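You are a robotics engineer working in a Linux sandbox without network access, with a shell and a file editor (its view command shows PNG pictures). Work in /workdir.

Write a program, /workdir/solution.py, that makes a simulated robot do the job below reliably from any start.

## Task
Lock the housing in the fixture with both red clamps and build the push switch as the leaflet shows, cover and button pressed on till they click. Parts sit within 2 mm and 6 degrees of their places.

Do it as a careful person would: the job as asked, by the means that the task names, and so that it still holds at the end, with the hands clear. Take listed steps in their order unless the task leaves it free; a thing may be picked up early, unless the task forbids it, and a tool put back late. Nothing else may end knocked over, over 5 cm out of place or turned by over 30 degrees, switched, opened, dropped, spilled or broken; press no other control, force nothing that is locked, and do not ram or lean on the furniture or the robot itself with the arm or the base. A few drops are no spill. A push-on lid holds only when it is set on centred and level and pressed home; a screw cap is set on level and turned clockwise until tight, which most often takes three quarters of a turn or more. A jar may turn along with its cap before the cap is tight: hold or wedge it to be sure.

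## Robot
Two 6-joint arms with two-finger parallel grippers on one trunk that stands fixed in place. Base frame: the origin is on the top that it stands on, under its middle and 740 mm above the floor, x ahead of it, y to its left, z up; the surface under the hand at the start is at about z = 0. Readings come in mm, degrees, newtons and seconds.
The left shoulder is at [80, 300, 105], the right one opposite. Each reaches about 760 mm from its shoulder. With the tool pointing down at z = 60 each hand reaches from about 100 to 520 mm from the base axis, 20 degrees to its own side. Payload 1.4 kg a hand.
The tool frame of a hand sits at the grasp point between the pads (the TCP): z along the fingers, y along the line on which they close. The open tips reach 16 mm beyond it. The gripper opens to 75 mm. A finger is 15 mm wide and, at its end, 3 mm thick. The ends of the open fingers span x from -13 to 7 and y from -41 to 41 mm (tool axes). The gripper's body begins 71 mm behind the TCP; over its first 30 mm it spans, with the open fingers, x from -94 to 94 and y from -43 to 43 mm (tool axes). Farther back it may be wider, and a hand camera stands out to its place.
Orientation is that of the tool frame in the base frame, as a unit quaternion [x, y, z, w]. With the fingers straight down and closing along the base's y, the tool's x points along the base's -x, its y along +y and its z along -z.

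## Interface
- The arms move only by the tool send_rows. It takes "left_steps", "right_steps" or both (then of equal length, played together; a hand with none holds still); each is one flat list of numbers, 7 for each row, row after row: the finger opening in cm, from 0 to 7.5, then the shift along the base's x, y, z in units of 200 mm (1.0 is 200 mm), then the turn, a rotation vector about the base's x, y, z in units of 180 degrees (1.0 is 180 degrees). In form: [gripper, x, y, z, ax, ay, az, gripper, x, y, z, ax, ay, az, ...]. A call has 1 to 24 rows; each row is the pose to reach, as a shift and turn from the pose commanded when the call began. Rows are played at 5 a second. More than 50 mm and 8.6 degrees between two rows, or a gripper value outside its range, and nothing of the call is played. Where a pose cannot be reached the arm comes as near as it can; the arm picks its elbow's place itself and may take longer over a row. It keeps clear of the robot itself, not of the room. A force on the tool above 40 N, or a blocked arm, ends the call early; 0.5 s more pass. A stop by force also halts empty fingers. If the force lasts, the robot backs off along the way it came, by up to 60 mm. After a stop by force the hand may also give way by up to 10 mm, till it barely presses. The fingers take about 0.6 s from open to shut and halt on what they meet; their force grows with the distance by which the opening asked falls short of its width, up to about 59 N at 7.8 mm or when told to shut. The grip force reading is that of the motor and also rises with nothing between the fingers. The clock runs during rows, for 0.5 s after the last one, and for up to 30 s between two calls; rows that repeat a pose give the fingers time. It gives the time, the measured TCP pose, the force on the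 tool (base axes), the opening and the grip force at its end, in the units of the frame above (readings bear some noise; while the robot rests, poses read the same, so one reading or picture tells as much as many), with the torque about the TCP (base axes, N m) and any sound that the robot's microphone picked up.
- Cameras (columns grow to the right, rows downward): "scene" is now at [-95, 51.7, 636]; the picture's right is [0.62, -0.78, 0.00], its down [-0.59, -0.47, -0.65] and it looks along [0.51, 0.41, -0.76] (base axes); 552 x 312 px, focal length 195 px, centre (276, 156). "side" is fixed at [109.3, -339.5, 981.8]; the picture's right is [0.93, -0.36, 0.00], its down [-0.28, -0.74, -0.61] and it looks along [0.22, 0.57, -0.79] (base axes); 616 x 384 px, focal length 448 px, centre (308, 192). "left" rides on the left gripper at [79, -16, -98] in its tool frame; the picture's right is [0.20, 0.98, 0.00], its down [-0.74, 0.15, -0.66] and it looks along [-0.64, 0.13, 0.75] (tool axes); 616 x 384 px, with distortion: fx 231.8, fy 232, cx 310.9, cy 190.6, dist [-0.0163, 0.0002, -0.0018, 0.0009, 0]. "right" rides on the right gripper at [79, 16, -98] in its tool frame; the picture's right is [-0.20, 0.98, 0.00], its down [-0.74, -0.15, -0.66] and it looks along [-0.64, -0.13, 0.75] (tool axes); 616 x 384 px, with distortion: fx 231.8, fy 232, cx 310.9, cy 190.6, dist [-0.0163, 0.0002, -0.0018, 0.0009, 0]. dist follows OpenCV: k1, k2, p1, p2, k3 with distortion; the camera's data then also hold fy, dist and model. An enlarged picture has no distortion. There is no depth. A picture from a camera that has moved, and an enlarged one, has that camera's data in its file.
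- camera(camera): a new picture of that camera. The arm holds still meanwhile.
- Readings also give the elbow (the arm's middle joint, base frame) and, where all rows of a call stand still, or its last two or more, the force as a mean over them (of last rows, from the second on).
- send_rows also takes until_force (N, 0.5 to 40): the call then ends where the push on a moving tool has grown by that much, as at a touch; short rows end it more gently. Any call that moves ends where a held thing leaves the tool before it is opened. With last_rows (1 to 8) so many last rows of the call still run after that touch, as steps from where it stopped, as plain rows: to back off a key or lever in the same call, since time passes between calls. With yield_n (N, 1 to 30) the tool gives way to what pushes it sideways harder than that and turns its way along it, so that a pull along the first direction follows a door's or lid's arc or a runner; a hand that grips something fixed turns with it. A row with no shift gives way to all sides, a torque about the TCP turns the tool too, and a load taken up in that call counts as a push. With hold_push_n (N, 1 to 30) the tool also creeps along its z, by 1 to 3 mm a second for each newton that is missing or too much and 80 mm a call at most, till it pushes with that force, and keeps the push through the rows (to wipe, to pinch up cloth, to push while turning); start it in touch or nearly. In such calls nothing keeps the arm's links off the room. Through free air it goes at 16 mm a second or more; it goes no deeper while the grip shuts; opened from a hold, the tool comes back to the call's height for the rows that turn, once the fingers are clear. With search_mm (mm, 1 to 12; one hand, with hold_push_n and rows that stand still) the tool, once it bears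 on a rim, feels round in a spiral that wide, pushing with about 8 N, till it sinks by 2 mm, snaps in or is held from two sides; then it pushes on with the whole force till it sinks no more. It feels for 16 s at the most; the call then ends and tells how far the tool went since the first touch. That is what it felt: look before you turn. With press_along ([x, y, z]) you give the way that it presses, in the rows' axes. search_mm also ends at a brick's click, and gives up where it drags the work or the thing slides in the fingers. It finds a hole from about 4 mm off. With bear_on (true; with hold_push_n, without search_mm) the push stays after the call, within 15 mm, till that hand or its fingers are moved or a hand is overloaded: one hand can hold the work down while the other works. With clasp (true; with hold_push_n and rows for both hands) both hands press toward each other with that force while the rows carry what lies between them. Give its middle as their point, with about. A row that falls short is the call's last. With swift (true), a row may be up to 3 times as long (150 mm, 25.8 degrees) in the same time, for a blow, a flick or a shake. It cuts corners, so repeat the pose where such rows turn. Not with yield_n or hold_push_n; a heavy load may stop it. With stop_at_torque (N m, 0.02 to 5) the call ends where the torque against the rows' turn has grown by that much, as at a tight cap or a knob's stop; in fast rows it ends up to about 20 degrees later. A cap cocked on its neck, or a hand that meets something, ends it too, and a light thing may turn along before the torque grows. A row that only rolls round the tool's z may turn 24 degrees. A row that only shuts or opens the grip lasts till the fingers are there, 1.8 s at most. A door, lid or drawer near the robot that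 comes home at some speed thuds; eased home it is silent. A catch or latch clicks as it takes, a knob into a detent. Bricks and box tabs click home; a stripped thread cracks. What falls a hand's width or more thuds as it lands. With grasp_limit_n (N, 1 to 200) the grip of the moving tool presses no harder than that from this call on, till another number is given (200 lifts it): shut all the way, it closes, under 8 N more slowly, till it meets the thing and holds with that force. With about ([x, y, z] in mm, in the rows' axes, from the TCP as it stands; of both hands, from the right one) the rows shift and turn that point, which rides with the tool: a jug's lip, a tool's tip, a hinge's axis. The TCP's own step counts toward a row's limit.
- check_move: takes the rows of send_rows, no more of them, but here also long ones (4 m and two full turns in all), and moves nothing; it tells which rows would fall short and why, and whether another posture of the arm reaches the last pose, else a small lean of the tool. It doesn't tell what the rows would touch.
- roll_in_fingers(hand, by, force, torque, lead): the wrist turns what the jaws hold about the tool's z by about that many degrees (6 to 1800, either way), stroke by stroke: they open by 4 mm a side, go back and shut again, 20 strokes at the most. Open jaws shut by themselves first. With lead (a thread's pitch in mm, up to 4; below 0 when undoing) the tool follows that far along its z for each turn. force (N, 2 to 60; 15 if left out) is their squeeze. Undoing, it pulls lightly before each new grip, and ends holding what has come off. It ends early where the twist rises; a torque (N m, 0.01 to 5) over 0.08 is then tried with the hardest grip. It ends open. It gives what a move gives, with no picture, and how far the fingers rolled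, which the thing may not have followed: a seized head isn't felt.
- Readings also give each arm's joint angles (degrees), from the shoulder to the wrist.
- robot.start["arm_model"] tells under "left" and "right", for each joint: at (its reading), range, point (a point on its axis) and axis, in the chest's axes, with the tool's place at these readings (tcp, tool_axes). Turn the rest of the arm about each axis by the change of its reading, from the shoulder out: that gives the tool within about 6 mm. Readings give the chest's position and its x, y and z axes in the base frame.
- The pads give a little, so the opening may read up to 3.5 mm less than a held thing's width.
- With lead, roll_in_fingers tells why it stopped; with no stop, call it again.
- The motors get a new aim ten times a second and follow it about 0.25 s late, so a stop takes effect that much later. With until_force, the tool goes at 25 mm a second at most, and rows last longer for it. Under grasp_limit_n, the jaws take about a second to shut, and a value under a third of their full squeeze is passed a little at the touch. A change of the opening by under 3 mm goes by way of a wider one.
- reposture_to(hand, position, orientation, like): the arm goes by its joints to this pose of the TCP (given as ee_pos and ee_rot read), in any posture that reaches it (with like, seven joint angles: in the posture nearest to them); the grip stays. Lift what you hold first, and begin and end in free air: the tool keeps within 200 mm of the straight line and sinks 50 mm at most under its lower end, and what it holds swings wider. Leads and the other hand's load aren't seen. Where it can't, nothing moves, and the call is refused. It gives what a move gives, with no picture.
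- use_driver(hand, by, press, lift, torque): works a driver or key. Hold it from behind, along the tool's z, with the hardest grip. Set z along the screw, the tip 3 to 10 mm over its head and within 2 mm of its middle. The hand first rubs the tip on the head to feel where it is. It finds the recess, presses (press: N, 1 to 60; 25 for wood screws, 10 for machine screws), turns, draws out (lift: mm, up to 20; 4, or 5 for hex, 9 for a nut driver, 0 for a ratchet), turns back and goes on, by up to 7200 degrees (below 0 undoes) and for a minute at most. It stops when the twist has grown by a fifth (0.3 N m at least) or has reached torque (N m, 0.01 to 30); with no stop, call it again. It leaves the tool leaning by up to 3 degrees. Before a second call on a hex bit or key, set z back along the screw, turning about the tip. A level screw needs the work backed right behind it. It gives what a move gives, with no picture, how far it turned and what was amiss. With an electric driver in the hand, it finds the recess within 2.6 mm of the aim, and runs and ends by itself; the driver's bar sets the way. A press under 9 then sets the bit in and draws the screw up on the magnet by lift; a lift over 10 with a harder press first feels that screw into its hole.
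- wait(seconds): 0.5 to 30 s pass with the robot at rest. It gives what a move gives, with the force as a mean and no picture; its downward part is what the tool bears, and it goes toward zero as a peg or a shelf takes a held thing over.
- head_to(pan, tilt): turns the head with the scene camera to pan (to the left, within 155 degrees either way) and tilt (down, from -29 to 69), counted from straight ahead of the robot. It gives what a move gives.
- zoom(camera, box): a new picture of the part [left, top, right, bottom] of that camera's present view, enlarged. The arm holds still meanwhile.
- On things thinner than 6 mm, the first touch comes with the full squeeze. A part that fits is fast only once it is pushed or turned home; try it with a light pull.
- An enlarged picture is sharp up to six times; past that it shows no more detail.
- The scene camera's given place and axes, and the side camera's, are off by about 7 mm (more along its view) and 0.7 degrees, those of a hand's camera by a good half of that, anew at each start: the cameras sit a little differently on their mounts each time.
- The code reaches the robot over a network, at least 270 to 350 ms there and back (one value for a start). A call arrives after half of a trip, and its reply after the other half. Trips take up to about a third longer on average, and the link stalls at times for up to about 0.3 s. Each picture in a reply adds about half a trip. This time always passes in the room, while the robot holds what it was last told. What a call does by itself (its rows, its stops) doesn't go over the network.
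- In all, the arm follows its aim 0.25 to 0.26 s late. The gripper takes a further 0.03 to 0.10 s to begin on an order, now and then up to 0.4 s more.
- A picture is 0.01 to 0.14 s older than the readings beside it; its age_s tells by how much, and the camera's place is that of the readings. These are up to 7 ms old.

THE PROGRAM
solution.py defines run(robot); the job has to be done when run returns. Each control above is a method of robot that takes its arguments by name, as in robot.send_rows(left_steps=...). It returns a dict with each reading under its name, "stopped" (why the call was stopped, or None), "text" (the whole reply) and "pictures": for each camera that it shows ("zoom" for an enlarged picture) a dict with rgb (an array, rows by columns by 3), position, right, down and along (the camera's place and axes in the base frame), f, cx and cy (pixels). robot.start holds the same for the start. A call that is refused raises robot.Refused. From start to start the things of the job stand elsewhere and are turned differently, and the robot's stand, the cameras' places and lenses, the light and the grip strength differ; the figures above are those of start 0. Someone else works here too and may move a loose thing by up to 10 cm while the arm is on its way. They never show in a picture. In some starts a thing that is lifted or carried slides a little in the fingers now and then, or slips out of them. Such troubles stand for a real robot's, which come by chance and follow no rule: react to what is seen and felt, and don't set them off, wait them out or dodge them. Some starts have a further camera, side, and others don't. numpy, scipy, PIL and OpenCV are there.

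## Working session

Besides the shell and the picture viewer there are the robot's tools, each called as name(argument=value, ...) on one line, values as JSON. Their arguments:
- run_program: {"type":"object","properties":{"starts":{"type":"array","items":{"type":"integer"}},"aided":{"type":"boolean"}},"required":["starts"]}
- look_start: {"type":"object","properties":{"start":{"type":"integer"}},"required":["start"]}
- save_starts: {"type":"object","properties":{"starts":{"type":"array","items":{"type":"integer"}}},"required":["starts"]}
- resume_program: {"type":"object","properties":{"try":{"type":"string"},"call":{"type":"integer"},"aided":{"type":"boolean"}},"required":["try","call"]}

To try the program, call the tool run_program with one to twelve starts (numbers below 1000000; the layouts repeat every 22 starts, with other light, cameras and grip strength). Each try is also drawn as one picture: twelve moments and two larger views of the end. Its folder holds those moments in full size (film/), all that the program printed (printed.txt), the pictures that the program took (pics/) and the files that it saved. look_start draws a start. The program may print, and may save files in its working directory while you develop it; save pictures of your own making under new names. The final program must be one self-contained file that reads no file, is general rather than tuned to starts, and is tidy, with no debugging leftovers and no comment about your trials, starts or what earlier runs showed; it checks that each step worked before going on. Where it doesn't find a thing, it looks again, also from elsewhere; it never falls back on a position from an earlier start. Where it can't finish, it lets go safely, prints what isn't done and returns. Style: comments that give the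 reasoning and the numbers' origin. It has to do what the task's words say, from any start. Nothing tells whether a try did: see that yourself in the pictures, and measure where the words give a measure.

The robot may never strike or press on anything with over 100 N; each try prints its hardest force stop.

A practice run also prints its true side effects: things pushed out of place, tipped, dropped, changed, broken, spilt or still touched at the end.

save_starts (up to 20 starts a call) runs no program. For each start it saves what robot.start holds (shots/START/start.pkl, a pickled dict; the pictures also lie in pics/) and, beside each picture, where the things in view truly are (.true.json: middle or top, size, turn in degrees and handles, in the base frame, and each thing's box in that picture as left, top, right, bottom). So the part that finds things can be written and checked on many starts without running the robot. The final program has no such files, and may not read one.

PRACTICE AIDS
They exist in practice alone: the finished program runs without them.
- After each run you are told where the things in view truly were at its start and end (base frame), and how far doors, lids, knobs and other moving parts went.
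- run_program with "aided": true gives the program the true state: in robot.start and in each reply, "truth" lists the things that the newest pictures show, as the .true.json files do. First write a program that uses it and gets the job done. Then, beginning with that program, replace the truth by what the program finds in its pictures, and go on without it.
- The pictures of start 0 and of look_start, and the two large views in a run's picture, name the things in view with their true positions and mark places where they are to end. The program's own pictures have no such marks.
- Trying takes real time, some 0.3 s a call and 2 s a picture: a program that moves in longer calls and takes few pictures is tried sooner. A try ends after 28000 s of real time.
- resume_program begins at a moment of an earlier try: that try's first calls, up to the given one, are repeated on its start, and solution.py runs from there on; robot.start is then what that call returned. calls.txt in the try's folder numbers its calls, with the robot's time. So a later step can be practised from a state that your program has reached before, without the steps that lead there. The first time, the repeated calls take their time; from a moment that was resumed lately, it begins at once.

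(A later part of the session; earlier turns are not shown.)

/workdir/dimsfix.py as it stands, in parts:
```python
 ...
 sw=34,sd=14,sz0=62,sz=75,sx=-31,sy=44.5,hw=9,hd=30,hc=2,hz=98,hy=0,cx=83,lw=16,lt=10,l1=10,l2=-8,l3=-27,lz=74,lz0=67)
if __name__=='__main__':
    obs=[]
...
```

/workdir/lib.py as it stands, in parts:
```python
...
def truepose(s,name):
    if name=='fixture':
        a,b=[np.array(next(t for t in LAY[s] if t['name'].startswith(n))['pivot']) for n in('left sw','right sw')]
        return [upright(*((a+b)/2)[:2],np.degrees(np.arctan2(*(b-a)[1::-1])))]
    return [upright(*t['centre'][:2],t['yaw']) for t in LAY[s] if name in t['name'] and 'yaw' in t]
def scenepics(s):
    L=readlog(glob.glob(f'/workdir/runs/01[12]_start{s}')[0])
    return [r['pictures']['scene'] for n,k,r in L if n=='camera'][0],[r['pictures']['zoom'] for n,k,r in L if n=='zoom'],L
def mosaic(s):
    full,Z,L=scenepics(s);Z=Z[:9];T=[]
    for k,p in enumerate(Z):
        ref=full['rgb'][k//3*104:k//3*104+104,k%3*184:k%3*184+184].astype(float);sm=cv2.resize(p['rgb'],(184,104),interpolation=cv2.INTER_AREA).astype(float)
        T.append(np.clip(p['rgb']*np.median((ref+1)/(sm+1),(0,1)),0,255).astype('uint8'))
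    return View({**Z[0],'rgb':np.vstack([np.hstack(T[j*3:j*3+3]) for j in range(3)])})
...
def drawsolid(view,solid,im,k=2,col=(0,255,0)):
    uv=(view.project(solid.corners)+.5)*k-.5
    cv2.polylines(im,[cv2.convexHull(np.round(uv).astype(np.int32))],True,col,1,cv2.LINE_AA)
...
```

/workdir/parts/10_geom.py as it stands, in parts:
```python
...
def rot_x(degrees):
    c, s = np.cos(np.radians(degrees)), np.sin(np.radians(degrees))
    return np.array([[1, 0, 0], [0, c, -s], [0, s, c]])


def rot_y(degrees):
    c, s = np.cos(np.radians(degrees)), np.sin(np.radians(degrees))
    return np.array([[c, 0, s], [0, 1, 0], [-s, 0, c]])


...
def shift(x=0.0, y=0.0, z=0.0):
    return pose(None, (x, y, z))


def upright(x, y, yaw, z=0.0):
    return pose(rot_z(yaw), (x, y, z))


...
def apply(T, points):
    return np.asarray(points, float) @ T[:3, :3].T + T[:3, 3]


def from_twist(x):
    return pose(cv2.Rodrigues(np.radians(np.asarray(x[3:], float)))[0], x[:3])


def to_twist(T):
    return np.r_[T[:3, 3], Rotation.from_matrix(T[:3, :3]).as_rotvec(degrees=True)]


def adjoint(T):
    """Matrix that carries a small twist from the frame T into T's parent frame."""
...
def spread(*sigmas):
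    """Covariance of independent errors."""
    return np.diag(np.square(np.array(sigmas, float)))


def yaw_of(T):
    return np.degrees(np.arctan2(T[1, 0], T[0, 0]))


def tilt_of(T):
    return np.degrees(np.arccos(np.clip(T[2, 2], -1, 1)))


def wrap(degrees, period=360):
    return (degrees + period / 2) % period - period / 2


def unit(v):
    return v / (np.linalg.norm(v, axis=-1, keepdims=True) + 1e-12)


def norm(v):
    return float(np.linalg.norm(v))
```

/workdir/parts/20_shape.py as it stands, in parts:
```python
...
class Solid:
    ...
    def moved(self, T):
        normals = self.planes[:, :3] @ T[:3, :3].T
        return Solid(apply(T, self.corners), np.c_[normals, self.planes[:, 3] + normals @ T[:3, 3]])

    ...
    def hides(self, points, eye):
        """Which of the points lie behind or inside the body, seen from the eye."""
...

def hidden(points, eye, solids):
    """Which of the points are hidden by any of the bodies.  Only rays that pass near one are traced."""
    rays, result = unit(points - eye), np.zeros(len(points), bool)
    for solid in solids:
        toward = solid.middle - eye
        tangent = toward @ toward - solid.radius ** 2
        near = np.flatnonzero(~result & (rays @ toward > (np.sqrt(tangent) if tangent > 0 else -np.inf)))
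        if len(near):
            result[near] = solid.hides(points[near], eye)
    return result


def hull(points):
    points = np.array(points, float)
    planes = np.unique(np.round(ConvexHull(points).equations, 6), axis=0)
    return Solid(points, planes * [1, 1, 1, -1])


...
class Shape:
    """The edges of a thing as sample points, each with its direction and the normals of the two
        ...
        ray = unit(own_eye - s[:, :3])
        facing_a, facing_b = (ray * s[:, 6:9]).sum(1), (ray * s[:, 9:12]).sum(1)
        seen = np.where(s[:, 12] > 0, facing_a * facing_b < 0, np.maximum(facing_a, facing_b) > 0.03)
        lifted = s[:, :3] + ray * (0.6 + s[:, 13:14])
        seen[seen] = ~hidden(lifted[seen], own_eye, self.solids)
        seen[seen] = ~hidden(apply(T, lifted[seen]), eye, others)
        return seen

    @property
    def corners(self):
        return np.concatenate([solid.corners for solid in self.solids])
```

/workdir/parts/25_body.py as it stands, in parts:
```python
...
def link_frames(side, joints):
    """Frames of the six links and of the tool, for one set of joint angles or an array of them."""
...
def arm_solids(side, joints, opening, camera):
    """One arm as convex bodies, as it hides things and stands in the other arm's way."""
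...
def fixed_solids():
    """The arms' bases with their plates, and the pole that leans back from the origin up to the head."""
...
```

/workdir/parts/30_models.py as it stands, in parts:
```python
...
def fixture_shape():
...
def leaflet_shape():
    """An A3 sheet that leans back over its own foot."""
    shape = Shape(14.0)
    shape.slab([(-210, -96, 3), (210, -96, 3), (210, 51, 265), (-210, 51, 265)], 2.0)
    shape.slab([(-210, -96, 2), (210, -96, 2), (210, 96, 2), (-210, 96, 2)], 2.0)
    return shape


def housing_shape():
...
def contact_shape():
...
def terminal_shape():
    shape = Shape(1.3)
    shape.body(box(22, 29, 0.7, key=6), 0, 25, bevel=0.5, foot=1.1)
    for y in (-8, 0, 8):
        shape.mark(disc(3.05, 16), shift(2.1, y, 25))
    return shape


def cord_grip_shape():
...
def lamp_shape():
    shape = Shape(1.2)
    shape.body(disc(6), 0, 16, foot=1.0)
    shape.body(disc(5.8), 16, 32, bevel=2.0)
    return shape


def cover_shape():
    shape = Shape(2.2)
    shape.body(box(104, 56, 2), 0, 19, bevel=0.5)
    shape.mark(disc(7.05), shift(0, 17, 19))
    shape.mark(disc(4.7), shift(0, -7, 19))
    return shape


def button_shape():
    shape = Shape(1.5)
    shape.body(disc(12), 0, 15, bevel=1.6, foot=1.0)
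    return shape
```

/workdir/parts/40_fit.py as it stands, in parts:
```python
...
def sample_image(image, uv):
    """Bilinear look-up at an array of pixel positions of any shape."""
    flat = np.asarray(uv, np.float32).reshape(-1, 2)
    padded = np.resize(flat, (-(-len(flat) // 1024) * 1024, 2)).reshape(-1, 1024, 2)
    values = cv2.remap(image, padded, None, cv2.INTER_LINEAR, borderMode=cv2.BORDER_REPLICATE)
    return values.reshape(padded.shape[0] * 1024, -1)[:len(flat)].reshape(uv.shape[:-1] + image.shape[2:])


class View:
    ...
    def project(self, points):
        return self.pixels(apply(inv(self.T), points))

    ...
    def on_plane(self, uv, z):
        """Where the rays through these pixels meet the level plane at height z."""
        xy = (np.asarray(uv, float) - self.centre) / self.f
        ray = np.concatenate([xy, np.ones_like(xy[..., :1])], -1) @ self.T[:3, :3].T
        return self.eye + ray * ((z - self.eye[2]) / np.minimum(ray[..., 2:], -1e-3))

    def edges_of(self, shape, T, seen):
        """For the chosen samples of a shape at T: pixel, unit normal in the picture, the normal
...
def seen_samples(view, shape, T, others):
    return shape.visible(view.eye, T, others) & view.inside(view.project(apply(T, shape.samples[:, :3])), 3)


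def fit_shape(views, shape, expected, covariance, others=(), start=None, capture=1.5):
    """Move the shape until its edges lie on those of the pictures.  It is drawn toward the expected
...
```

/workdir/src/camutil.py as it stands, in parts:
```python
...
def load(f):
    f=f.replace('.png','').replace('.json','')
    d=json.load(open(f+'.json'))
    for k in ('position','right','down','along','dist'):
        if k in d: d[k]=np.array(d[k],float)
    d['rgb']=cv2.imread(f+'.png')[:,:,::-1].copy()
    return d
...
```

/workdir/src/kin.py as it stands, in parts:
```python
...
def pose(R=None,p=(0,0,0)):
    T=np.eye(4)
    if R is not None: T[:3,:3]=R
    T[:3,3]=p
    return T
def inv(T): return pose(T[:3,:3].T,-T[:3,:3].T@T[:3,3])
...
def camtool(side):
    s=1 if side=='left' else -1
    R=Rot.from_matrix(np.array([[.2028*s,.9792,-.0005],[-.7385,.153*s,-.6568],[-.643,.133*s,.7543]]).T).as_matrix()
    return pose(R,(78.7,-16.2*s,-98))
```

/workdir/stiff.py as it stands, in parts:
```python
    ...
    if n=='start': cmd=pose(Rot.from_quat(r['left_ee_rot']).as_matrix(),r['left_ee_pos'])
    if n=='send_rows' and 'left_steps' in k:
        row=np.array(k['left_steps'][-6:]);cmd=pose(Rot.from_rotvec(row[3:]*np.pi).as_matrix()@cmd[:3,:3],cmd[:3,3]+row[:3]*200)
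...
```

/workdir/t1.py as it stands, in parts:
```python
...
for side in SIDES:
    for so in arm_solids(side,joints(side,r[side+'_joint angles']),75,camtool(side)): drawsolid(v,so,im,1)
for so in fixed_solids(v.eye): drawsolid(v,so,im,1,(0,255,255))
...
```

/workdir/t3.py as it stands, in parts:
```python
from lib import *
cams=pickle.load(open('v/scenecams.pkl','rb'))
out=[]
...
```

View /workdir/v/a.png

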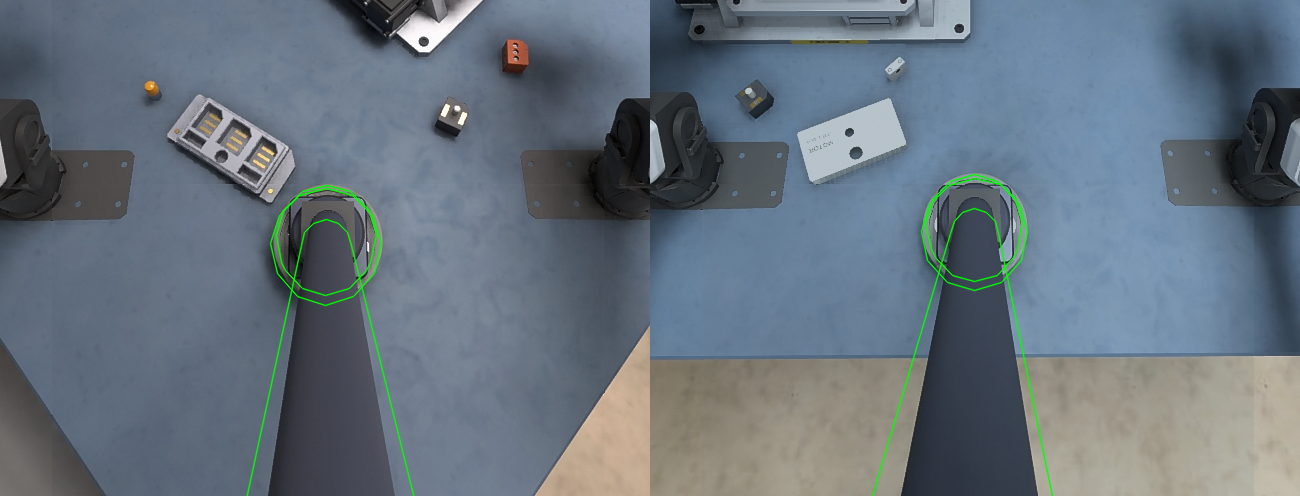

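```bash
cd /workdir; cat >> parts/30_models.py <<'E'

class Kind:
    """What is known of a kind of thing.  Its tint (mean and spread of log red/green, log blue/green
    and log green, each less the bench's) shows inside the coloured box; it looks the same after a
    turn by its period (0 if it is round); the grain (mm) is the step of a first, coarse search."""

    def __init__(self, shape, tint, spreads, coloured, period, grain):
        self.shape, self.tint, self.spreads = shape, np.array(tint), np.array(spreads)
        self.coloured = np.array([(x, y, z) for x in np.linspace(*coloured[0], 4) for y in np.linspace(*coloured[1], 3)
                                  for z in coloured[2]], float)
        self.period, self.grain = period, grain
        self.corners = shape.corners[ConvexHull(shape.corners).vertices]
        self.radius = np.hypot(*self.corners[:, :2].T).max()

    def rests(self):
        """Its poses on a level surface: upright first, then on its sides and upside down."""
        turns = [np.eye(3), rot_x(90), rot_x(180)] + [rot_y(90)] * (self.period > 0)
        turns += [rot_x(-90), rot_y(-90)] * (self.period == 360)
        body = self.shape.solids[0].middle
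        return [pose(R, (*-(R @ body)[:2], -(self.corners @ R.T)[:, 2].min())) for R in turns]


WHITE, RED = (0.14, -0.16, 0.55), (1.0, -0.12, -0.6)
KINDS = {
    "fixture": Kind(fixture_shape(), (-0.95, -0.18, 0.17), (0.3, 0.08, 0.5), ((-40, -20), (43, 47), (73,)), 360, 5),
    "leaflet": Kind(leaflet_shape(), WHITE, (0.05, 0.05, 0.35), ((-200, 200), (-92, -88), (12,)), 360, 16),
    "housing": Kind(housing_shape(), (0.12, -0.09, 0.1), (0.05, 0.05, 0.5), ((-56, 56), (-24, 24), (7,)), 360, 3),
    "contact unit": Kind(contact_shape(), (0.11, -0.09, -0.8), (0.08, 0.09, 0.4), ((-9, 9), (-11, 11), (4, 14)), 360, 2),
    "orange terminal": Kind(terminal_shape(), (0.8, -0.6, -0.35), (0.17, 0.17, 0.5), ((-8, 8), (-11, 11), (4, 20)), 360, 2),
    "green terminal": Kind(terminal_shape(), (-0.47, -0.6, -0.05), (0.15, 0.15, 0.5), ((-8, 8), (-11, 11), (4, 20)), 360, 2),
    "cord grip": Kind(cord_grip_shape(), (0.14, -0.14, 0.3), (0.05, 0.05, 0.35), ((-8, 8), (-2, 2), (4, 20)), 180, 1.5),
    "lamp": Kind(lamp_shape(), (0.48, -1.05, 0.15), (0.14, 0.35, 0.4), ((-2, 2), (-2, 2), (21, 28)), 0, 1.5),
    "cover": Kind(cover_shape(), WHITE, (0.05, 0.05, 0.3), ((-46, 46), (-23, 23), (4, 15)), 360, 3),
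    "button": Kind(button_shape(), RED, (0.3, 0.12, 0.5), ((-7, 7), (-6, 6), (4, 11)), 0, 2),
}
E
cat > parts/45_search.py <<'E'
# ======================================================================================
# Searching pictures
# ======================================================================================

BENCH_TINT = np.array([-0.16, 0.16])        # log red/green and log blue/green of the blue bench top


class Search:
    """Finds things on a level surface in one view: their colour suggests places, a coarse
    comparison of edges and colours gives the turn, and the fit has the last word."""

    def __init__(self, view, others):
        self.view, self.others, self.fields, self.maps = view, others, {}, {}
        log = np.log(view.smooth + 8)
        tint = np.dstack([log[..., 0] - log[..., 1], log[..., 2] - log[..., 1], log[..., 1]])
        # The bench is the reference for colour, which takes out the light and the camera's cast.
        sparse = tint[::4, ::4].reshape(-1, 3)
        bench = sparse[np.linalg.norm(sparse[:, :2] - BENCH_TINT, axis=1) < 0.11]
        self.tint = tint - (np.median(bench, 0) if len(bench) > 200 else [*BENCH_TINT, 4.9]).astype(np.float32)
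        self.bench = self.likeness((0, 0, -0.2), (0.04, 0.04, 0.6))

    def likeness(self, tint, spreads):
        d = (self.tint - np.float32(tint)) / np.float32(spreads)
        return np.exp(-np.square(np.einsum("ijk,ijk->ij", d, d) / 9))      # flat-topped, ends at 3 spreads

    def colour(self, kind):
        if kind not in self.maps:
            self.maps[kind] = self.likeness(kind.tint, kind.spreads) * (1 - self.bench)
        return self.maps[kind]

    def ridges(self, pixels):
        """Edges as vectors at twice their normal's angle, spread over about so many pixels."""
        level = max(0, int(round(2 * np.log2(pixels))))
        if level not in self.fields:
            blur = 0.6 * 2 ** (level / 2)
            log = np.log(cv2.GaussianBlur(self.view.smooth, (0, 0), blur) + 30)
            gx, gy = (cv2.Sobel(log, cv2.CV_32F, *order, scale=blur / 8) for order in ((1, 0), (0, 1)))
            xx, yy, xy = (np.einsum("ijk,ijk->ij", a, b) for a, b in ((gx, gx), (gy, gy), (gx, gy)))
            self.fields[level] = np.dstack([xx - yy, 2 * xy]) / (xx + yy + 0.04 ** 2)[..., None]
        return self.fields[level]

    def in_sight(self, points):
        seen = self.view.inside(self.view.project(points))
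        seen[seen] = ~hidden(points[seen], self.view.eye, self.others)
        return seen

    def patches(self, kind, height, middle, reach, count):
        """Middles of the best patches of the kind's colour at this height, within reach of a place."""
        step = 1.5 * kind.grain
        xs = np.arange(-reach, reach + step, step)
        points = np.stack(np.broadcast_arrays(middle[0] + xs[:, None], middle[1] + xs, height), -1)
        value = sample_image(self.colour(kind), self.view.project(points))
        value[value > 0.2] *= self.in_sight(points[value > 0.2])
        value = ndimage.gaussian_filter(np.where(value > 0.2, value, 0), 0.5 * np.ptp(kind.coloured[:, :2], axis=0).max() / step ** 1.2)
        peaks = np.argwhere((value == ndimage.maximum_filter(value, 7)) & (value > 0.1))
        return [points[i, j] for i, j in sorted(peaks, key=lambda ij: -value[tuple(ij)])[:count]]

    def slide(self, kind, T, reach):
        """Try the thing at T and on a level grid round it.  Gives the best score (up to 1) and pose."""
        view, shape = self.view, kind.shape
        seen = np.flatnonzero(seen_samples(view, shape, T, self.others))
        if len(seen) < 12:
            return 0.0, T
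        seen = seen[::1 + len(seen) // 100]
        _, normal, _, span = view.edges_of(shape, T, seen)
        steps = kind.grain * np.arange(-np.ceil(reach / kind.grain), np.ceil(reach / kind.grain) + 1)
        moves = np.stack(np.broadcast_arrays(steps[:, None], steps, 0), -1).reshape(-1, 1, 3)

        def under(image, points):
            return sample_image(image, view.pixels(apply(inv(view.T), points) + moves @ view.T[:3, :3]))

        pixels = kind.grain * view.f / norm(view.eye - T[:3, 3])
        doubled = np.c_[normal[:, 0] ** 2 - normal[:, 1] ** 2, 2 * normal[:, 0] * normal[:, 1]]
        edges = (under(self.ridges(pixels), apply(T, shape.samples[seen, :3])) * doubled).sum(2) @ span / span.sum()
        score = 0.5 * edges
        # Its own colour should show inside it, and another one round its outline.
        inside = apply(T, kind.coloured)
        outline = cv2.convexHull(view.project(apply(T, kind.corners)).astype(np.float32))[:, 0]
        outline = np.r_[outline, (outline + np.roll(outline, 1, 0)) / 2]
        around = view.on_plane(outline + 2.5 * pixels * unit(outline - outline.mean(0)), 0)
        inside, around = inside[self.in_sight(inside)], around[self.in_sight(around)]
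        if len(inside):
            score += 0.3 * under(self.colour(kind), inside).mean(1)
        if len(around):
            score += 0.2 * under(self.bench, around).mean(1)
        best = np.argmax(score)
        return score[best], shift(*moves[best, 0]) @ T

    def locate(self, kind, place, reach, rests, covariance):
        """Best fit of a thing whose colour is near this place, at any turn, in any of these rests."""
        turn = min(20, np.degrees(1.5 * kind.grain / kind.radius))
        trials = []
        for k, rest in enumerate(rests):
            period = kind.period if tilt_of(rest) < 1 else 360
            for yaw in np.linspace(0, period, max(1, int(period / turn)), endpoint=False):
                T = upright(0, 0, yaw) @ rest
                T = shift(*(place - apply(T, kind.coloured).mean(0))[:2]) @ T
                trials.append((*self.slide(kind, T, reach), k, yaw))
        trials.sort(key=lambda trial: -trial[0])
        fits, tried = [], []
        for score, T, k, yaw in trials:
            if len(fits) < 4 and score > 0.8 * trials[0][0] > 0.2 and all(k != j or abs(wrap(yaw - y)) > 35 for j, y in tried):
                tried.append((k, yaw))
                fit = fit_shape([self.view], kind.shape, T, covariance(T), self.others, capture=kind.grain)
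                fit.score = self.slide(kind, fit.T, 0)[0]
                fits.append(fit)
        return max(fits, key=lambda fit: fit.support + fit.score, default=None)
E
cat > t4.py <<'E'
from lib import *
def onlevel(T,s=(10,10,2,1,1,10)):
    A=adjoint(inv(pose(T[:3,:3])));return A@spread(*s)@A.T
from kin import joints as kj,camtool
def arms(L):
    r=[r for n,k,r in L if n=='send_rows'][-1];out=fixed_solids()
    for side in SIDES: out+=arm_solids(side,kj(side,r[side+'_joint angles']),75,camtool(side))
    return out
cams=pickle.load(open('v/scenecams.pkl','rb'))
if __name__=='__main__':
  for s in map(int,sys.argv[1:]):
    v=mosaic(s);L=scenepics(s)[2];S=Search(v,arms(L));line=f'{s}: '
    for name,key in (('fixture','fixture'),('leaflet','leaflet')):
        k=KINDS[name];t=time.time();res=[]
        for p in S.patches(k,k.coloured[:,2].mean(),(400,0),500,3):
            f=S.locate(k,p,15 if name=='fixture' else 130,k.rests()[:1],onlevel)
            if f: res.append(f)
        T=truepose(s,key)[0]
        line+=f' {name} {time.time()-t:.1f}s '+' '.join(f'[{f.support:.2f} {f.score:.2f} L{f.length:.0f} d{norm((f.T-T)[:2,3]):.0f} y{wrap(yaw_of(f.T)-yaw_of(T)):.0f}]' for f in res)
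    print(line)
E
python t4.py $(seq 0 21)
```

```text
0:  fixture 7.9s [0.60 0.77 L2350 d18 y-0] [0.25 0.33 L1774 d322 y164] leaflet 1.6s [0.31 0.48 L1540 d315 y131]
1:  fixture 9.2s [0.62 0.73 L2482 d5 y-0] [0.26 0.35 L1867 d291 y-167] [0.27 0.25 L1316 d610 y148] leaflet 3.0s [0.34 0.47 L2149 d155 y-83] [0.35 0.61 L1300 d772 y84]
2:  fixture 8.3s [0.63 0.78 L3072 d9 y-1] [0.21 0.37 L2170 d278 y-176] leaflet 1.6s [0.27 0.67 L1932 d163 y-9]
3:  fixture 8.2s [0.63 0.73 L2671 d11 y-1] [0.24 0.33 L1911 d298 y-175] leaflet 2.0s [0.38 0.44 L1671 d257 y-73]
4:  fixture 9.0s [0.67 0.85 L2622 d5 y0] [0.27 0.36 L2029 d346 y-175] [0.24 0.33 L1778 d521 y4] leaflet 3.0s [0.45 0.59 L1724 d16 y-179] [0.22 0.56 L1470 d653 y53]
5:  fixture 8.2s [0.65 0.75 L3039 d12 y-1] [0.29 0.29 L2377 d324 y-166] leaflet 2.9s [0.32 0.59 L1541 d421 y-16] [0.32 0.65 L1059 d764 y-99]
6:  fixture 9.0s [0.46 0.75 L2609 d14 y-2] [0.31 0.34 L1822 d378 y172] [0.23 0.27 L1733 d604 y9] leaflet 3.3s [0.40 0.67 L1462 d268 y-18] [0.27 0.56 L1538 d414 y170]
7:  fixture 7.9s [0.66 0.77 L2993 d7 y0] [0.25 0.35 L2245 d217 y171] [0.30 0.19 L1779 d421 y165] leaflet 3.0s [0.41 0.43 L1499 d321 y134] [0.36 0.65 L1423 d706 y106]
8:  fixture 8.4s [0.64 0.77 L3431 d7 y-0] [0.28 0.30 L2546 d227 y168] leaflet 2.6s [0.37 0.59 L1457 d416 y-16] [0.19 0.59 L1639 d836 y50]
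9:  fixture 8.6s [0.69 0.75 L2548 d9 y0] [0.21 0.32 L1772 d564 y-13] [0.24 0.33 L1969 d275 y-169] leaflet 3.7s [0.57 0.53 L1102 d319 y1] [0.20 0.51 L1563 d714 y57] [0.94 0.74 L1118 d843 y-174]
10:  fixture 7.5s [0.64 0.76 L2977 d16 y-1] [0.25 0.34 L2319 d315 y157] leaflet 3.1s [0.29 0.59 L1425 d364 y-14] [0.49 0.76 L2332 d23 y-2]
11:  fixture 8.1s [0.65 0.75 L2858 d8 y-0] [0.24 0.36 L2308 d259 y172] leaflet 4.2s [0.31 0.62 L1851 d42 y179] [0.30 0.56 L735 d600 y14] [0.23 0.25 L213 d699 y30]
12:  fixture 8.3s [0.64 0.73 L2909 d15 y0] [0.26 0.36 L2350 d332 y-178] leaflet 4.9s [0.29 0.65 L1397 d392 y-17] [0.19 0.40 L2956 d221 y64] [0.69 0.90 L425 d659 y-85]
13:  fixture 8.2s [0.64 0.75 L2664 d7 y0] [0.23 0.33 L2253 d300 y-171] leaflet 3.3s [0.34 0.52 L1292 d206 y159] [0.83 0.70 L377 d707 y-91]
14:  fixture 8.4s [0.62 0.77 L2462 d11 y-0] [0.24 0.36 L1834 d274 y178] leaflet 4.4s [0.25 0.54 L1184 d279 y-159] [0.23 0.49 L900 d581 y9] [0.85 0.90 L335 d745 y-80]
15:  fixture 8.4s [0.66 0.76 L3034 d15 y-1] [0.26 0.20 L1854 d552 y157] leaflet 1.7s [0.41 0.51 L1807 d275 y-2]
16:  fixture 10.0s [0.66 0.77 L2540 d5 y-1] [0.29 0.37 L2019 d344 y-138] [0.23 0.26 L2010 d369 y26] leaflet 3.2s [0.27 0.62 L1833 d81 y-180] [0.34 0.61 L1513 d835 y56]
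17:  fixture 8.5s [0.63 0.74 L2657 d7 y-1] [0.21 0.33 L1994 d260 y-175] leaflet 3.0s [0.33 0.53 L969 d490 y131] [0.24 0.52 L810 d600 y5]
18:  fixture 9.1s [0.65 0.80 L2245 d2 y-0] [0.29 0.36 L1944 d286 y-172] [0.23 0.21 L1640 d419 y7] leaflet 3.4s [0.31 0.54 L1234 d228 y156] [0.77 0.76 L827 d868 y89]
19:  fixture 8.2s [0.64 0.77 L2773 d6 y-0] [0.27 0.36 L2080 d308 y-173] leaflet 3.4s [0.31 0.57 L1328 d395 y-15] [0.51 0.72 L2222 d22 y-1]
20:  fixture 8.0s [0.67 0.75 L2354 d2 y0] [0.28 0.38 L1662 d298 y-176] leaflet 1.5s [0.41 0.50 L1577 d279 y-1]
21:  fixture 8.1s [0.69 0.82 L2864 d4 y1] [0.27 0.35 L2286 d309 y-170] leaflet 4.0s [0.39 0.65 L1794 d62 y-179] [0.19 0.45 L3199 d327 y16]
```

```bash
cd /workdir; cat > t3.py <<'E'
from t4 import *
out=[]
for s in (0,5,9,13,18,16):
    v=mosaic(s);L=scenepics(s)[2];S=Search(v,arms(L));k=KINDS['leaflet']
    im=v.rgb[:,:,::-1].copy();v.T=cams[s]
    for sol in k.shape.solids: drawsolid(v,sol.moved(truepose(s,'leaflet')[0]),im,1)
    m=np.dstack([S.bench,S.colour(k),S.colour(k)])*255
    out.append(cv2.resize(np.hstack([im[:560,400:1500],m.astype('uint8')[:560,400:1500]]),None,fx=.33,fy=.33,interpolation=cv2.INTER_AREA))
cv2.imwrite('v/a.png',np.hstack([np.vstack(out[:3]),np.vstack(out[3:])]))
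E
rm -f v/a.png; python t3.py
```

```text
(no output)
```

View /workdir/v/a.png

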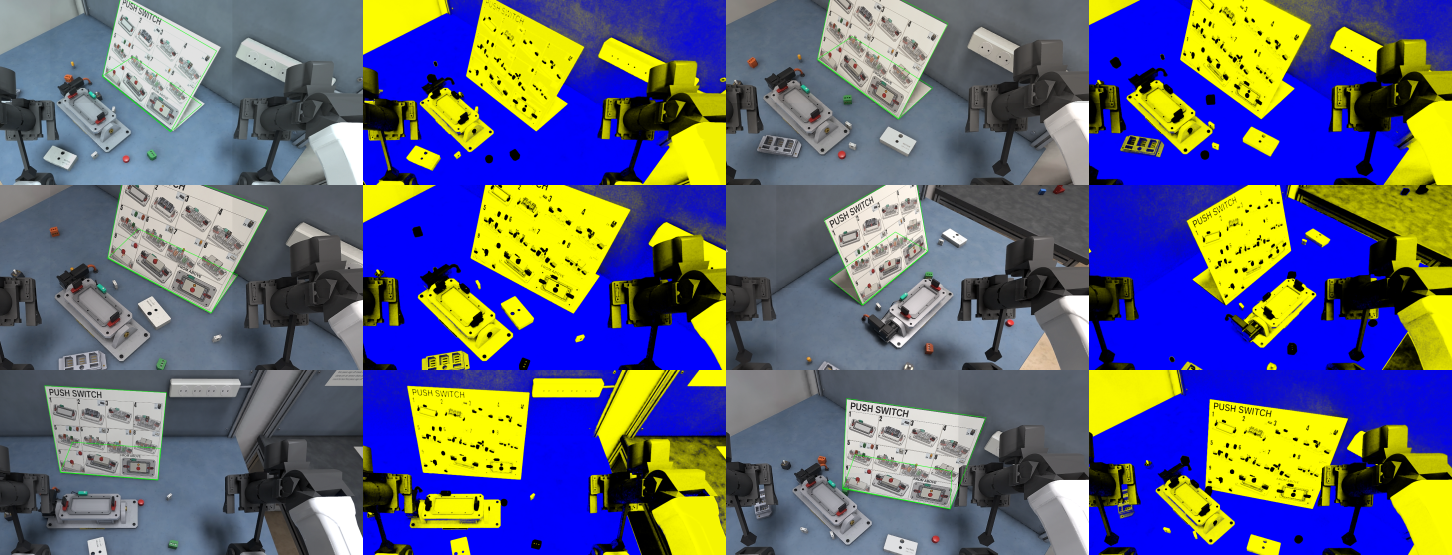

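```bash
cd /workdir; python - <<'E'
p='parts/20_shape.py';s=open(p).read()
a=s.index('def hidden(');b=s.index('def hull(')
s=s[:a]+'''def hidden(points, eye, solids):
    """Which of the points are hidden by any of the bodies.  Only rays that pass near one are traced."""
    result = np.zeros(len(points), bool)
    if len(solids) and len(points):
        toward = np.array([solid.middle for solid in solids]) - eye
        tangent = np.square(toward).sum(1) - np.square([solid.radius for solid in solids])
        near = toward @ unit(points - eye).T > np.where(tangent > 0, np.sqrt(np.abs(tangent)), -np.inf)[:, None]
        for k in np.flatnonzero(near.any(1)):
            result[near[k]] |= solids[k].hides(points[near[k]], eye)
    return result


'''+s[b:]
s=s.replace('''    @property
    def corners(self):''','''    def thinned(self, count):
        shape = Shape(self.step)
        shape.samples, shape.solids = self.samples[::1 + len(self.samples) // count], self.solids
        return shape

    @property
    def corners(self):''')
open(p,'w').write(s)
p='parts/30_models.py';s=open(p).read()
a=s.index('class Kind:')
s=s[:a]+'''def lattice(xs, ys, zs):
    return np.array([(x, y, z) for x in np.linspace(*xs, 4) for y in np.linspace(*ys, 3) for z in zs], float)


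class Kind:
    """What is known of a kind of thing.  Its tint (mean and spread of log red/green, log blue/green
    and log green, each less the bench's) shows at the coloured points; it looks the same after a
    turn by its period (0 if it is round); the grain (mm) is the step of a first, coarse search."""

    def __init__(self, shape, tint, spreads, coloured, period, grain):
        self.shape, self.sketch = shape, shape.thinned(250)
        self.tint, self.spreads, self.coloured = tint, spreads, coloured
        self.period, self.grain = period, grain
        self.corners = shape.corners[ConvexHull(shape.corners).vertices]
        self.radius = np.hypot(*self.corners[:, :2].T).max()

    def rests(self):
        """Its poses on a level surface: upright first, then on its sides and upside down."""
        turns = [np.eye(3), rot_x(90), rot_x(180)] + [rot_y(90)] * (self.period > 0)
        turns += [rot_x(-90), rot_y(-90)] * (self.period == 360)
        body = self.shape.solids[0].middle
        return [pose(R, (*-(R @ body)[:2], -(self.corners @ R.T)[:, 2].min())) for R in turns]


WHITE, RED = (0.14, -0.16, 0.55), (1.0, -0.12, -0.6)
SHEET = np.array([(x, -96 + 147 * t, 3 + 262 * t) for x in np.linspace(-195, 195, 7) for t in np.linspace(0.05, 0.95, 6)])
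KINDS = {
    "fixture": Kind(fixture_shape(), (-0.95, -0.18, 0.17), (0.3, 0.08, 0.5), lattice((-40, -20), (43, 47), [73]), 360, 8),
    "leaflet": Kind(leaflet_shape(), WHITE, (0.05, 0.05, 0.5), SHEET, 360, 16),
    "housing": Kind(housing_shape(), (0.12, -0.09, 0.1), (0.05, 0.05, 0.5), lattice((-56, 56), (-24, 24), [7]), 360, 3),
    "contact unit": Kind(contact_shape(), (0.11, -0.09, -0.8), (0.08, 0.09, 0.4), lattice((-9, 9), (-11, 11), [4, 14]), 360, 2),
    "orange terminal": Kind(terminal_shape(), (0.8, -0.6, -0.35), (0.17, 0.17, 0.5), lattice((-8, 8), (-11, 11), [4, 20]), 360, 2),
    "green terminal": Kind(terminal_shape(), (-0.47, -0.6, -0.05), (0.15, 0.15, 0.5), lattice((-8, 8), (-11, 11), [4, 20]), 360, 2),
    "cord grip": Kind(cord_grip_shape(), (0.14, -0.14, 0.3), (0.05, 0.05, 0.35), lattice((-8, 8), (-2, 2), [4, 20]), 180, 1.5),
    "lamp": Kind(lamp_shape(), (0.48, -1.05, 0.15), (0.14, 0.35, 0.4), lattice((-2, 2), (-2, 2), [21, 28]), 0, 1.5),
    "cover": Kind(cover_shape(), WHITE, (0.05, 0.05, 0.3), lattice((-46, 46), (-23, 23), [4, 15]), 360, 3),
    "button": Kind(button_shape(), RED, (0.3, 0.12, 0.5), lattice((-7, 7), (-6, 6), [4, 11]), 0, 2),
}
'''
open(p,'w').write(s)
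p='parts/45_search.py';s=open(p).read()
s=s.replace("0.5 * np.ptp(kind.coloured[:, :2], axis=0).max() / step ** 1.2)","max(1, np.ptp(kind.coloured[:, 0]) / 5 / step))")
s=s.replace('''        view, shape = self.view, kind.shape
        seen = np.flatnonzero(seen_samples(view, shape, T, self.others))
        if len(seen) < 12:
            return 0.0, T
        seen = seen[::1 + len(seen) // 100]
''','''        view, shape = self.view, kind.sketch
        seen = seen_samples(view, shape, T, self.others)
        if seen.sum() < 12:
            return 0.0, T
''')
s=s.replace('''        inside, around = inside[self.in_sight(inside)], around[self.in_sight(around)]
        if len(inside):
            score += 0.3 * under(self.colour(kind), inside).mean(1)
        if len(around):
            score += 0.2 * under(self.bench, around).mean(1)
''','''        for weight, image, points in ((0.3, self.colour(kind), inside), (0.2, self.bench, around)):
            score += weight * np.where(self.in_sight(points), under(image, points), 0.5).mean(1)
''')
s=s.replace("own colour should show inside it, and another one round its outline.","own colour should show inside it, and the bench round its outline; what is hidden counts half.")
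s=s.replace("outline = np.r_[outline, (outline + np.roll(outline, 1, 0)) / 2]","outline = np.concatenate([outline + t * (np.roll(outline, 1, 0) - outline) for t in (0.25, 0.75)])")
s=s.replace("outline + 2.5 * pixels * unit(outline - outline.mean(0)), 0)","outline + 2.5 * pixels * unit(outline - outline.mean(0)), 0)")
open(p,'w').write(s)
E
sed -i 's/(400,0),500,3)/(400,0),500,2)/; s/15 if name==.fixture. else 130/8 if name=="fixture" else 100/' t4.py; python t4.py $(seq 0 21)
```

```text
0:  fixture 2.1s [0.60 0.77 L2350 d18 y-0] [0.26 0.35 L1697 d308 y-176] leaflet 2.2s [0.41 0.59 L1530 d807 y93] [0.67 0.85 L2481 d34 y1]
1:  fixture 2.3s [0.62 0.74 L2482 d5 y-0] [0.26 0.36 L1872 d294 y-168] leaflet 2.1s [0.35 0.55 L1294 d772 y84] [0.74 0.80 L2619 d18 y1]
2:  fixture 1.8s [0.63 0.80 L3072 d9 y-1] [0.21 0.37 L2426 d282 y-179] leaflet 1.5s [0.49 0.83 L2379 d19 y-2] [0.49 0.47 L942 d421 y7]
3:  fixture 1.6s [0.63 0.74 L2671 d10 y-1] [0.24 0.36 L1912 d301 y-175] leaflet 1.8s [0.52 0.75 L2359 d31 y-2] [0.34 0.40 L1068 d430 y-3]
4:  fixture 1.6s [0.67 0.79 L2621 d5 y0] [0.28 0.44 L2024 d344 y-174] leaflet 1.8s [0.27 0.64 L1721 d25 y-177] [0.32 0.50 L1157 d424 y-16]
5:  fixture 1.9s [0.65 0.77 L3039 d12 y-1] [0.34 0.30 L2725 d306 y12] leaflet 2.0s [0.60 0.72 L2416 d30 y-1] [0.41 0.62 L1049 d799 y81]
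6:  fixture 2.6s [0.51 0.73 L2578 d12 y-2] [0.37 0.25 L1183 d708 y86] leaflet 2.0s [0.38 0.67 L1471 d256 y-20] [0.21 0.52 L1510 d668 y-137]
7:  fixture 1.5s [0.66 0.78 L2993 d7 y0] leaflet 2.0s [0.45 0.78 L2482 d16 y-1] [0.32 0.58 L1274 d734 y106]
8:  fixture 2.1s [0.64 0.71 L3431 d7 y-0] [0.23 0.34 L2501 d210 y-164] leaflet 2.0s [0.68 0.73 L2947 d25 y-1] [0.18 0.48 L1776 d805 y49]
9:  fixture 1.7s [0.69 0.73 L2548 d9 y0] [0.21 0.29 L1768 d560 y-15] leaflet 1.9s [0.60 0.84 L2216 d20 y-1] [0.40 0.42 L1535 d508 y7]
10:  fixture 2.8s [0.64 0.74 L2977 d16 y-1] [0.23 0.35 L2337 d300 y178] leaflet 1.9s [0.48 0.75 L2338 d22 y-2] [0.33 0.42 L933 d427 y8]
11:  fixture 2.9s [0.65 0.73 L2858 d8 y-0] [0.22 0.32 L2355 d249 y-178] leaflet 1.9s [0.45 0.79 L2520 d16 y-2] [0.47 0.66 L532 d634 y15]
12:  fixture 3.0s [0.63 0.69 L2909 d15 y0] [0.26 0.39 L2352 d331 y-179] leaflet 2.1s [0.55 0.72 L2334 d43 y1] [0.30 0.28 L936 d409 y9]
13:  fixture 2.0s [0.64 0.74 L2664 d7 y0] leaflet 2.0s [0.47 0.79 L2336 d17 y-2] [0.25 0.47 L1061 d622 y-90]
14:  fixture 2.9s [0.62 0.77 L2461 d11 y-0] [0.23 0.31 L1908 d272 y180] leaflet 2.1s [0.45 0.61 L1492 d741 y99] [0.51 0.84 L2221 d12 y-3]
15:  fixture 3.7s [0.66 0.72 L3034 d15 y-1] [0.24 0.34 L2418 d326 y177] leaflet 2.9s [0.54 0.69 L2664 d27 y-2] [0.26 0.47 L876 d598 y-94]
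16:  fixture 2.3s [0.66 0.80 L2540 d5 y-1] [0.28 0.42 L2026 d336 y-140] leaflet 2.4s [0.34 0.57 L1378 d826 y57] [0.73 0.84 L2273 d12 y1]
17:  fixture 1.7s [0.63 0.72 L2657 d7 y-1] leaflet 2.2s [0.42 0.80 L2406 d11 y-3] [0.28 0.43 L1093 d583 y-86]
18:  fixture 2.4s [0.65 0.76 L2245 d2 y-0] [0.21 0.28 L1769 d410 y-7] leaflet 2.1s [0.33 0.77 L2217 d15 y4] [0.19 0.47 L1482 d692 y-83]
19:  fixture 2.6s [0.64 0.73 L2773 d6 y-0] [0.26 0.35 L2261 d307 y-167] leaflet 2.0s [0.56 0.73 L2220 d20 y-1] [0.47 0.43 L997 d411 y-2]
20:  fixture 2.6s [0.67 0.72 L2355 d2 y0] [0.26 0.39 L1662 d298 y-178] leaflet 2.3s [0.50 0.81 L2310 d23 y-1] [0.41 0.59 L1479 d788 y96]
21:  fixture 2.9s [0.68 0.73 L2864 d4 y1] [0.30 0.23 L1110 d647 y53] leaflet 1.9s [0.41 0.73 L2467 d18 y4] [0.41 0.63 L1013 d709 y-85]
```

```bash
cd /workdir; cat > parts/50_belief.py <<'E'
# ======================================================================================
# What the robot believes.  One Kalman filter holds the arms' errors, the cameras' mounts and the
# poses of all things, so each picture both places what it shows and calibrates the arm that took it.
# ======================================================================================

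# Rough masses of the links as (link, middle of mass, kg); only the pattern of their moments counts.
MASSES = ((1, (0, 0, 130), 1.2), (2, (130, 0, 50), 0.9), (3, (20, 0, -50), 0.4), (4, (0, 0, -20), 0.4), (5, (-10, 0, -70), 0.7))
DRIFT = spread(0.9, 0.9, 0.9, 0.3, 0.3, 0.3)        # what offsets and sag leave unexplained at the tool


def error_terms(side, joints):
    """True less read joint angles are this matrix times the arm's errors: an offset for each joint,
    and a sag in proportion to the moment of gravity (N m) for the second to fifth."""
    frames = link_frames(side, joints)
    terms = np.tile(np.eye(6, 10), np.shape(joints)[:-1] + (1, 1))
    for j in range(1, 5):
        axis = frames[j][..., :3, JOINT_AXES[j]]
        for link, middle, mass in MASSES[j - 1:]:
            lever = (frames[link] @ (*middle, 1))[..., :3] - frames[j][..., :3, 3]
            terms[..., j, 5 + j] += 0.00981 * mass * (lever[..., 0] * axis[..., 1] - lever[..., 1] * axis[..., 0])
    return terms


def level_spread(T, along, up, lean, turn):
    """Covariance, in its own frame, of a thing at T whose errors are told in level axes."""
    A = adjoint(inv(pose(T[:3, :3])))
    return A @ spread(along, along, up, lean, lean, turn) @ A.T


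class Belief:
    """A tree of frames.  Each has a pose in its parent and an uncertain twist in its own axes."""

    def __init__(self):
        self.P = np.zeros((0, 0))
        self.rows, self.value, self.parent = {}, {}, {}
        self.read = {}          # each arm's joint angles as read, and the head's pose as given

    def put(self, name, value, covariance, parent=None):
        if name not in self.rows:
            self.rows[name] = slice(len(self.P), len(self.P) + len(covariance))
            self.P = np.pad(self.P, (0, len(covariance)))
        rows = self.rows[name]
        self.P[rows] = self.P[:, rows] = 0
        self.P[rows, rows] = covariance
        self.value[name], self.parent[name] = value, parent

    def add_arm(self, side, joints, camera):
        self.read[side] = joints
        self.put(side, np.zeros(10), spread(*[1.8] * 6, 0.2, 0.3, 1.0, 1.0))
        self.put(side + " tool", np.eye(4), DRIFT, side)
        self.put(side + " camera", camera, spread(3, 3, 4, 0.4, 0.4, 0.4), side + " tool")

    def loosen(self, name, covariance):
        self.P[self.rows[name], self.rows[name]] += covariance

    def arm_moved(self, side, joints):
        """The drift of one posture tells little of another 40 degrees away, and each move adds to it."""
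        travel = norm(joints - self.read[side])
        keep = np.exp(-travel / 40 - 0.03 * min(travel, 1))
        self.read[side], name = joints, side + " tool"
        self.value[name] = from_twist(keep * to_twist(self.value[name]))
        self.P[self.rows[name]] *= keep
        self.P[:, self.rows[name]] *= keep
        self.loosen(name, (1 - keep ** 2) * DRIFT)

    def bias(self, side, joints):
        return error_terms(side, joints) @ self.value[side]

    def frame(self, name):
        """Pose in the base frame, and how its twist depends on the filter's state."""
        J = np.zeros((6, len(self.P)))
        if name in (None, "head"):
            return self.read.get(name, np.eye(4)), J
        if name in SIDES:
            terms = error_terms(name, self.read[name])
            *links, T = link_frames(name, self.read[name] + terms @ self.value[name])
            turns = np.array([adjoint(inv(T) @ link)[:, 3 + axis] for link, axis in zip(links, JOINT_AXES)])
            J[:, self.rows[name]] = turns.T @ terms
            return T, J
        T, J = self.frame(self.parent[name])
        J = adjoint(inv(self.value[name])) @ J
        J[:, self.rows[name]] = np.eye(6)
        return T @ self.value[name], J

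    def pose(self, name):
        return self.frame(name)[0]

    def relative(self, origin, name):
        (A, JA), (B, JB) = self.frame(origin), self.frame(name)
        T = inv(A) @ B
        return T, JB - adjoint(inv(T)) @ JA

    def doubt(self, origin, name):
        """Covariance of a frame's twist as seen from another."""
        J = self.relative(origin, name)[1]
        return J @ self.P @ J.T

    def attach(self, name, parent):
        """From now on the frame rides with another parent."""
        self.value[name], J = self.relative(parent, name)
        self.parent[name] = parent
        A = np.eye(len(self.P))
        A[self.rows[name]] = J
        self.P = A @ self.P @ A.T

    def observe(self, origin, name, T, information, pull, floor):
        """Take in that a frame lies at T (base frame) if the origin is where it is believed to be.
        The floor is the covariance of the error that no amount of information removes."""
        J = self.relative(origin, name)[1]
        pull = pull + information @ to_twist(inv(self.pose(name)) @ T)
        gain = self.P @ J.T @ np.linalg.inv(np.eye(6) + information @ (J @ self.P @ J.T + floor))
        change = gain @ pull
        self.P -= gain @ information @ J @ self.P
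        self.P = (self.P + self.P.T) / 2
        for key, rows in self.rows.items():
            self.value[key] = self.value[key] + change[rows] if key in SIDES else self.value[key] @ from_twist(change[rows])
E
python - <<'E'
p='/workdir/parts/45_search.py';s=open(p).read()
s=s.replace('''    def locate(self, kind, place, reach, rests, covariance):
        """Best fit of a thing whose colour is near this place, at any turn, in any of these rests."""
        turn = min(20, np.degrees(1.5 * kind.grain / kind.radius))
        trials = []
        for k, rest in enumerate(rests):
            period = kind.period if tilt_of(rest) < 1 else 360
            for yaw in np.linspace(0, period, max(1, int(period / turn)), endpoint=False):
                T''','''    def locate(self, kind, place, reach, rests, covariance, turns=None):
        """Best fit of a thing whose colour is near this place, in any of these rests, and at any turn
        unless their range is given."""
        step = min(20, np.degrees(1.5 * kind.grain / kind.radius))
        trials = []
        for k, rest in enumerate(rests):
            first, last = turns or (0, kind.period if tilt_of(rest) < 1 else 360)
            for yaw in np.linspace(first, last, max(1, int((last - first) / step)), endpoint=False):
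                T''')
open(p,'w').write(s)
E
cat > t4.py <<'E'
from lib import *
from kin import joints as kj,camtool
def arms(L):
    r=[r for n,k,r in L if n=='send_rows'][-1];out=fixed_solids()
    for side in SIDES: out+=arm_solids(side,kj(side,r[side+'_joint angles']),75,camtool(side))
    return out
cams=pickle.load(open('v/scenecams.pkl','rb'))
KEY={'contact unit':'contact','orange terminal':'orange','green terminal':'green','cord grip':'cord'}
if __name__=='__main__':
  for s in map(int,sys.argv[1:]):
    v=mosaic(s);L=scenepics(s)[2];S=Search(v,arms(L));line=f'{s}: ';t=time.time()
    B=Belief();B.read['head']=v.given;B.put('cam',np.eye(4),spread(6,6,9,.5,.5,.5),'head')
    for name,k in KINDS.items():
        def cov(T):
            B.put(name,T,level_spread(T,100,.3,.1,30));return B.doubt('cam',name)
        res=[];big=name in('fixture','leaflet')
        for p in S.patches(k,k.coloured[:,2].mean(),(350,0),750,2 if big else 4):
            h=np.degrees(np.arctan2(p[1],p[0]))-90
            f=S.locate(k,p,130 if name=='leaflet' else 8 if big else .45*k.radius,k.rests()[:1],cov,(h-70,h+70) if name=='leaflet' else None)
            if f: res.append(f)
        res.sort(key=lambda f:-f.support-f.score)
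        Ts=truepose(s,KEY.get(name,name));line+=f' {name[:4]} '
        shown=0
        for f in res:
            d=min([norm((f.T-T)[:2,3]) for T in Ts]+[999])
            if d<25: line+=f'[{f.support*100:.0f} {f.score*100:.0f} d{d:.0f}]'
            elif f.support+f.score>1.0: line+=f'<{f.support*100:.0f} {f.score*100:.0f} L{f.length:.0f} @{f.T[0,3]:.0f},{f.T[1,3]:.0f}>'
        if big:
            f=res[0];cov(f.T);B.observe('cam',name,f.T,f.information,f.pull,spread(*([1]*3+[.3]*3 if name=='fixture' else [5]*3+[2]*3)));v.T=B.pose('cam');S.others=S.others+[x.moved(B.pose(name)) for x in k.shape.solids]
    print(line,f'{time.time()-t:.0f}s',flush=True)
E
(python t4.py $(seq 0 10) > /tmp/a.txt &  python t4.py $(seq 11 21) > /tmp/b.txt; wait); cat /tmp/a.txt /tmp/b.txt
```

```text
0:  fixt [61 77 d18] leaf <68 86 L2470 @564,-48><43 64 L1290 @879,758> hous  cont  oran [91 75 d21] gree [80 82 d18] cord  lamp [79 78 d22] cove  butt [84 94 d17] 41s
1:  fixt [62 74 d6] leaf [74 80 d18] hous  cont  oran [85 82 d2] gree [82 86 d3] cord  lamp [96 0 d3] cove  butt [85 93 d3] 38s
2:  fixt [63 80 d10] leaf <46 64 L750 @801,778>[34 75 d17] hous  cont  oran [81 70 d7] gree [82 84 d3] cord  lamp  cove  butt [77 92 d8] 37s
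3:  fixt [63 73 d10] leaf <53 75 L2359 @591,-36><44 67 L1244 @889,778> hous  cont  oran  gree [79 86 d12] cord  lamp [89 86 d18] cove  butt [77 94 d5] 36s
4:  fixt [69 79 d5] leaf [62 82 d24] hous  cont  oran  gree [82 81 d9]<67 50 L32 @360,238> cord  lamp  cove  butt [93 59 d7] 32s
5:  fixt [65 77 d12] leaf <69 77 L2621 @550,-104><41 66 L983 @802,674> hous [50 82 d10] cont  oran [90 90 d14][90 90 d14] gree [79 80 d9][79 80 d9] cord  lamp [94 0 d13] cove [82 89 d10] butt [75 95 d9] 38s
6:  fixt [60 77 d9] leaf <41 64 L1496 @844,59> hous  cont  oran <59 44 L63 @813,277> gree [77 85 d23] cord  lamp  cove  butt [95 94 d16] 35s
7:  fixt [66 78 d7] leaf [44 80 d16] hous [71 73 d7] cont  oran [87 87 d2]<71 50 L86 @529,494> gree [84 89 d4] cord  lamp [38 50 d12] cove  butt [68 94 d7] 42s
8:  fixt [64 71 d7] leaf <78 75 L2943 @485,267> hous  cont  oran  gree [81 77 d8] cord  lamp [76 83 d10] cove [90 97 d7][89 97 d7] butt [80 95 d8] 42s
9:  fixt [69 73 d9] leaf <73 80 L1749 @589,129> hous  cont  oran  gree [75 74 d10][75 74 d10]<64 51 L29 @359,236> cord  lamp  cove  butt [79 89 d10] 36s
10:  fixt [64 74 d17] leaf <60 73 L861 @803,828><49 70 L2324 @596,-47> hous  cont  oran [86 88 d20] gree [83 87 d15] cord  lamp  cove  butt [79 95 d15] 38s
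11:  fixt [64 73 d8] leaf [45 78 d17]<49 64 L867 @869,771> hous  cont  oran [90 85 d5] gree [83 81 d7][83 81 d7] cord  lamp  cove [86 92 d9] butt [76 95 d9] 37s
12:  fixt [63 68 d14] leaf <52 74 L2347 @598,-69><46 55 L771 @872,809> hous  cont  oran [83 84 d24] gree [84 89 d16][84 89 d16] cord  lamp <90 82 L92 @663,268>[62 47 d13] cove [83 90 d17] butt [76 95 d16] 38s
13:  fixt [63 74 d7] leaf <55 71 L979 @887,760>[42 78 d18] hous  cont  oran [83 84 d4] gree [85 88 d5][50 64 d11] cord  lamp [86 86 d6] cove  butt [71 95 d5] 39s
14:  fixt [62 77 d11] leaf [54 84 d14] hous  cont  oran [82 83 d11] gree [77 77 d6] cord  lamp [83 82 d10][83 82 d10] cove  butt [74 94 d6] 39s
15:  fixt [66 72 d15] leaf <56 72 L2663 @532,-45><39 61 L766 @844,701> hous  cont  oran [81 83 d13][81 83 d13] gree [84 83 d14] cord  lamp [71 82 d13] cove [74 86 d13] butt [77 94 d12] 36s
16:  fixt [66 80 d5] leaf [66 81 d9] hous  cont  oran [92 76 d8] gree [46 58 d3] cord  lamp  cove  butt [81 95 d7] 37s
17:  fixt [63 72 d7] leaf [53 82 d7]<44 61 L1057 @910,727> hous  cont  oran [85 87 d5] gree [80 83 d6] cord  lamp [88 86 d7] cove  butt [78 94 d3] 37s
18:  fixt [65 77 d3] leaf [51 80 d7] hous  cont  oran [83 73 d3] gree [80 67 d2][41 56 d7] cord  lamp [71 86 d2] cove [84 84 d2] butt [82 88 d1] 42s
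19:  fixt [64 72 d7] leaf [51 68 d23]<43 61 L1009 @883,756> hous  cont  oran [90 80 d4] gree [85 86 d3][85 86 d3] cord  lamp [81 81 d4] cove  butt [81 95 d4] 39s
20:  fixt [67 72 d1] leaf [59 84 d11]<40 62 L1277 @918,726> hous  cont  oran [85 84 d2] gree [87 85 d1] cord  lamp  cove  butt [85 93 d6] 31s
21:  fixt [69 73 d3] leaf [48 75 d14] hous  cont  oran [69 52 d3] gree [81 80 d2] cord  lamp [72 83 d1] cove [91 86 d10] butt  41s
```

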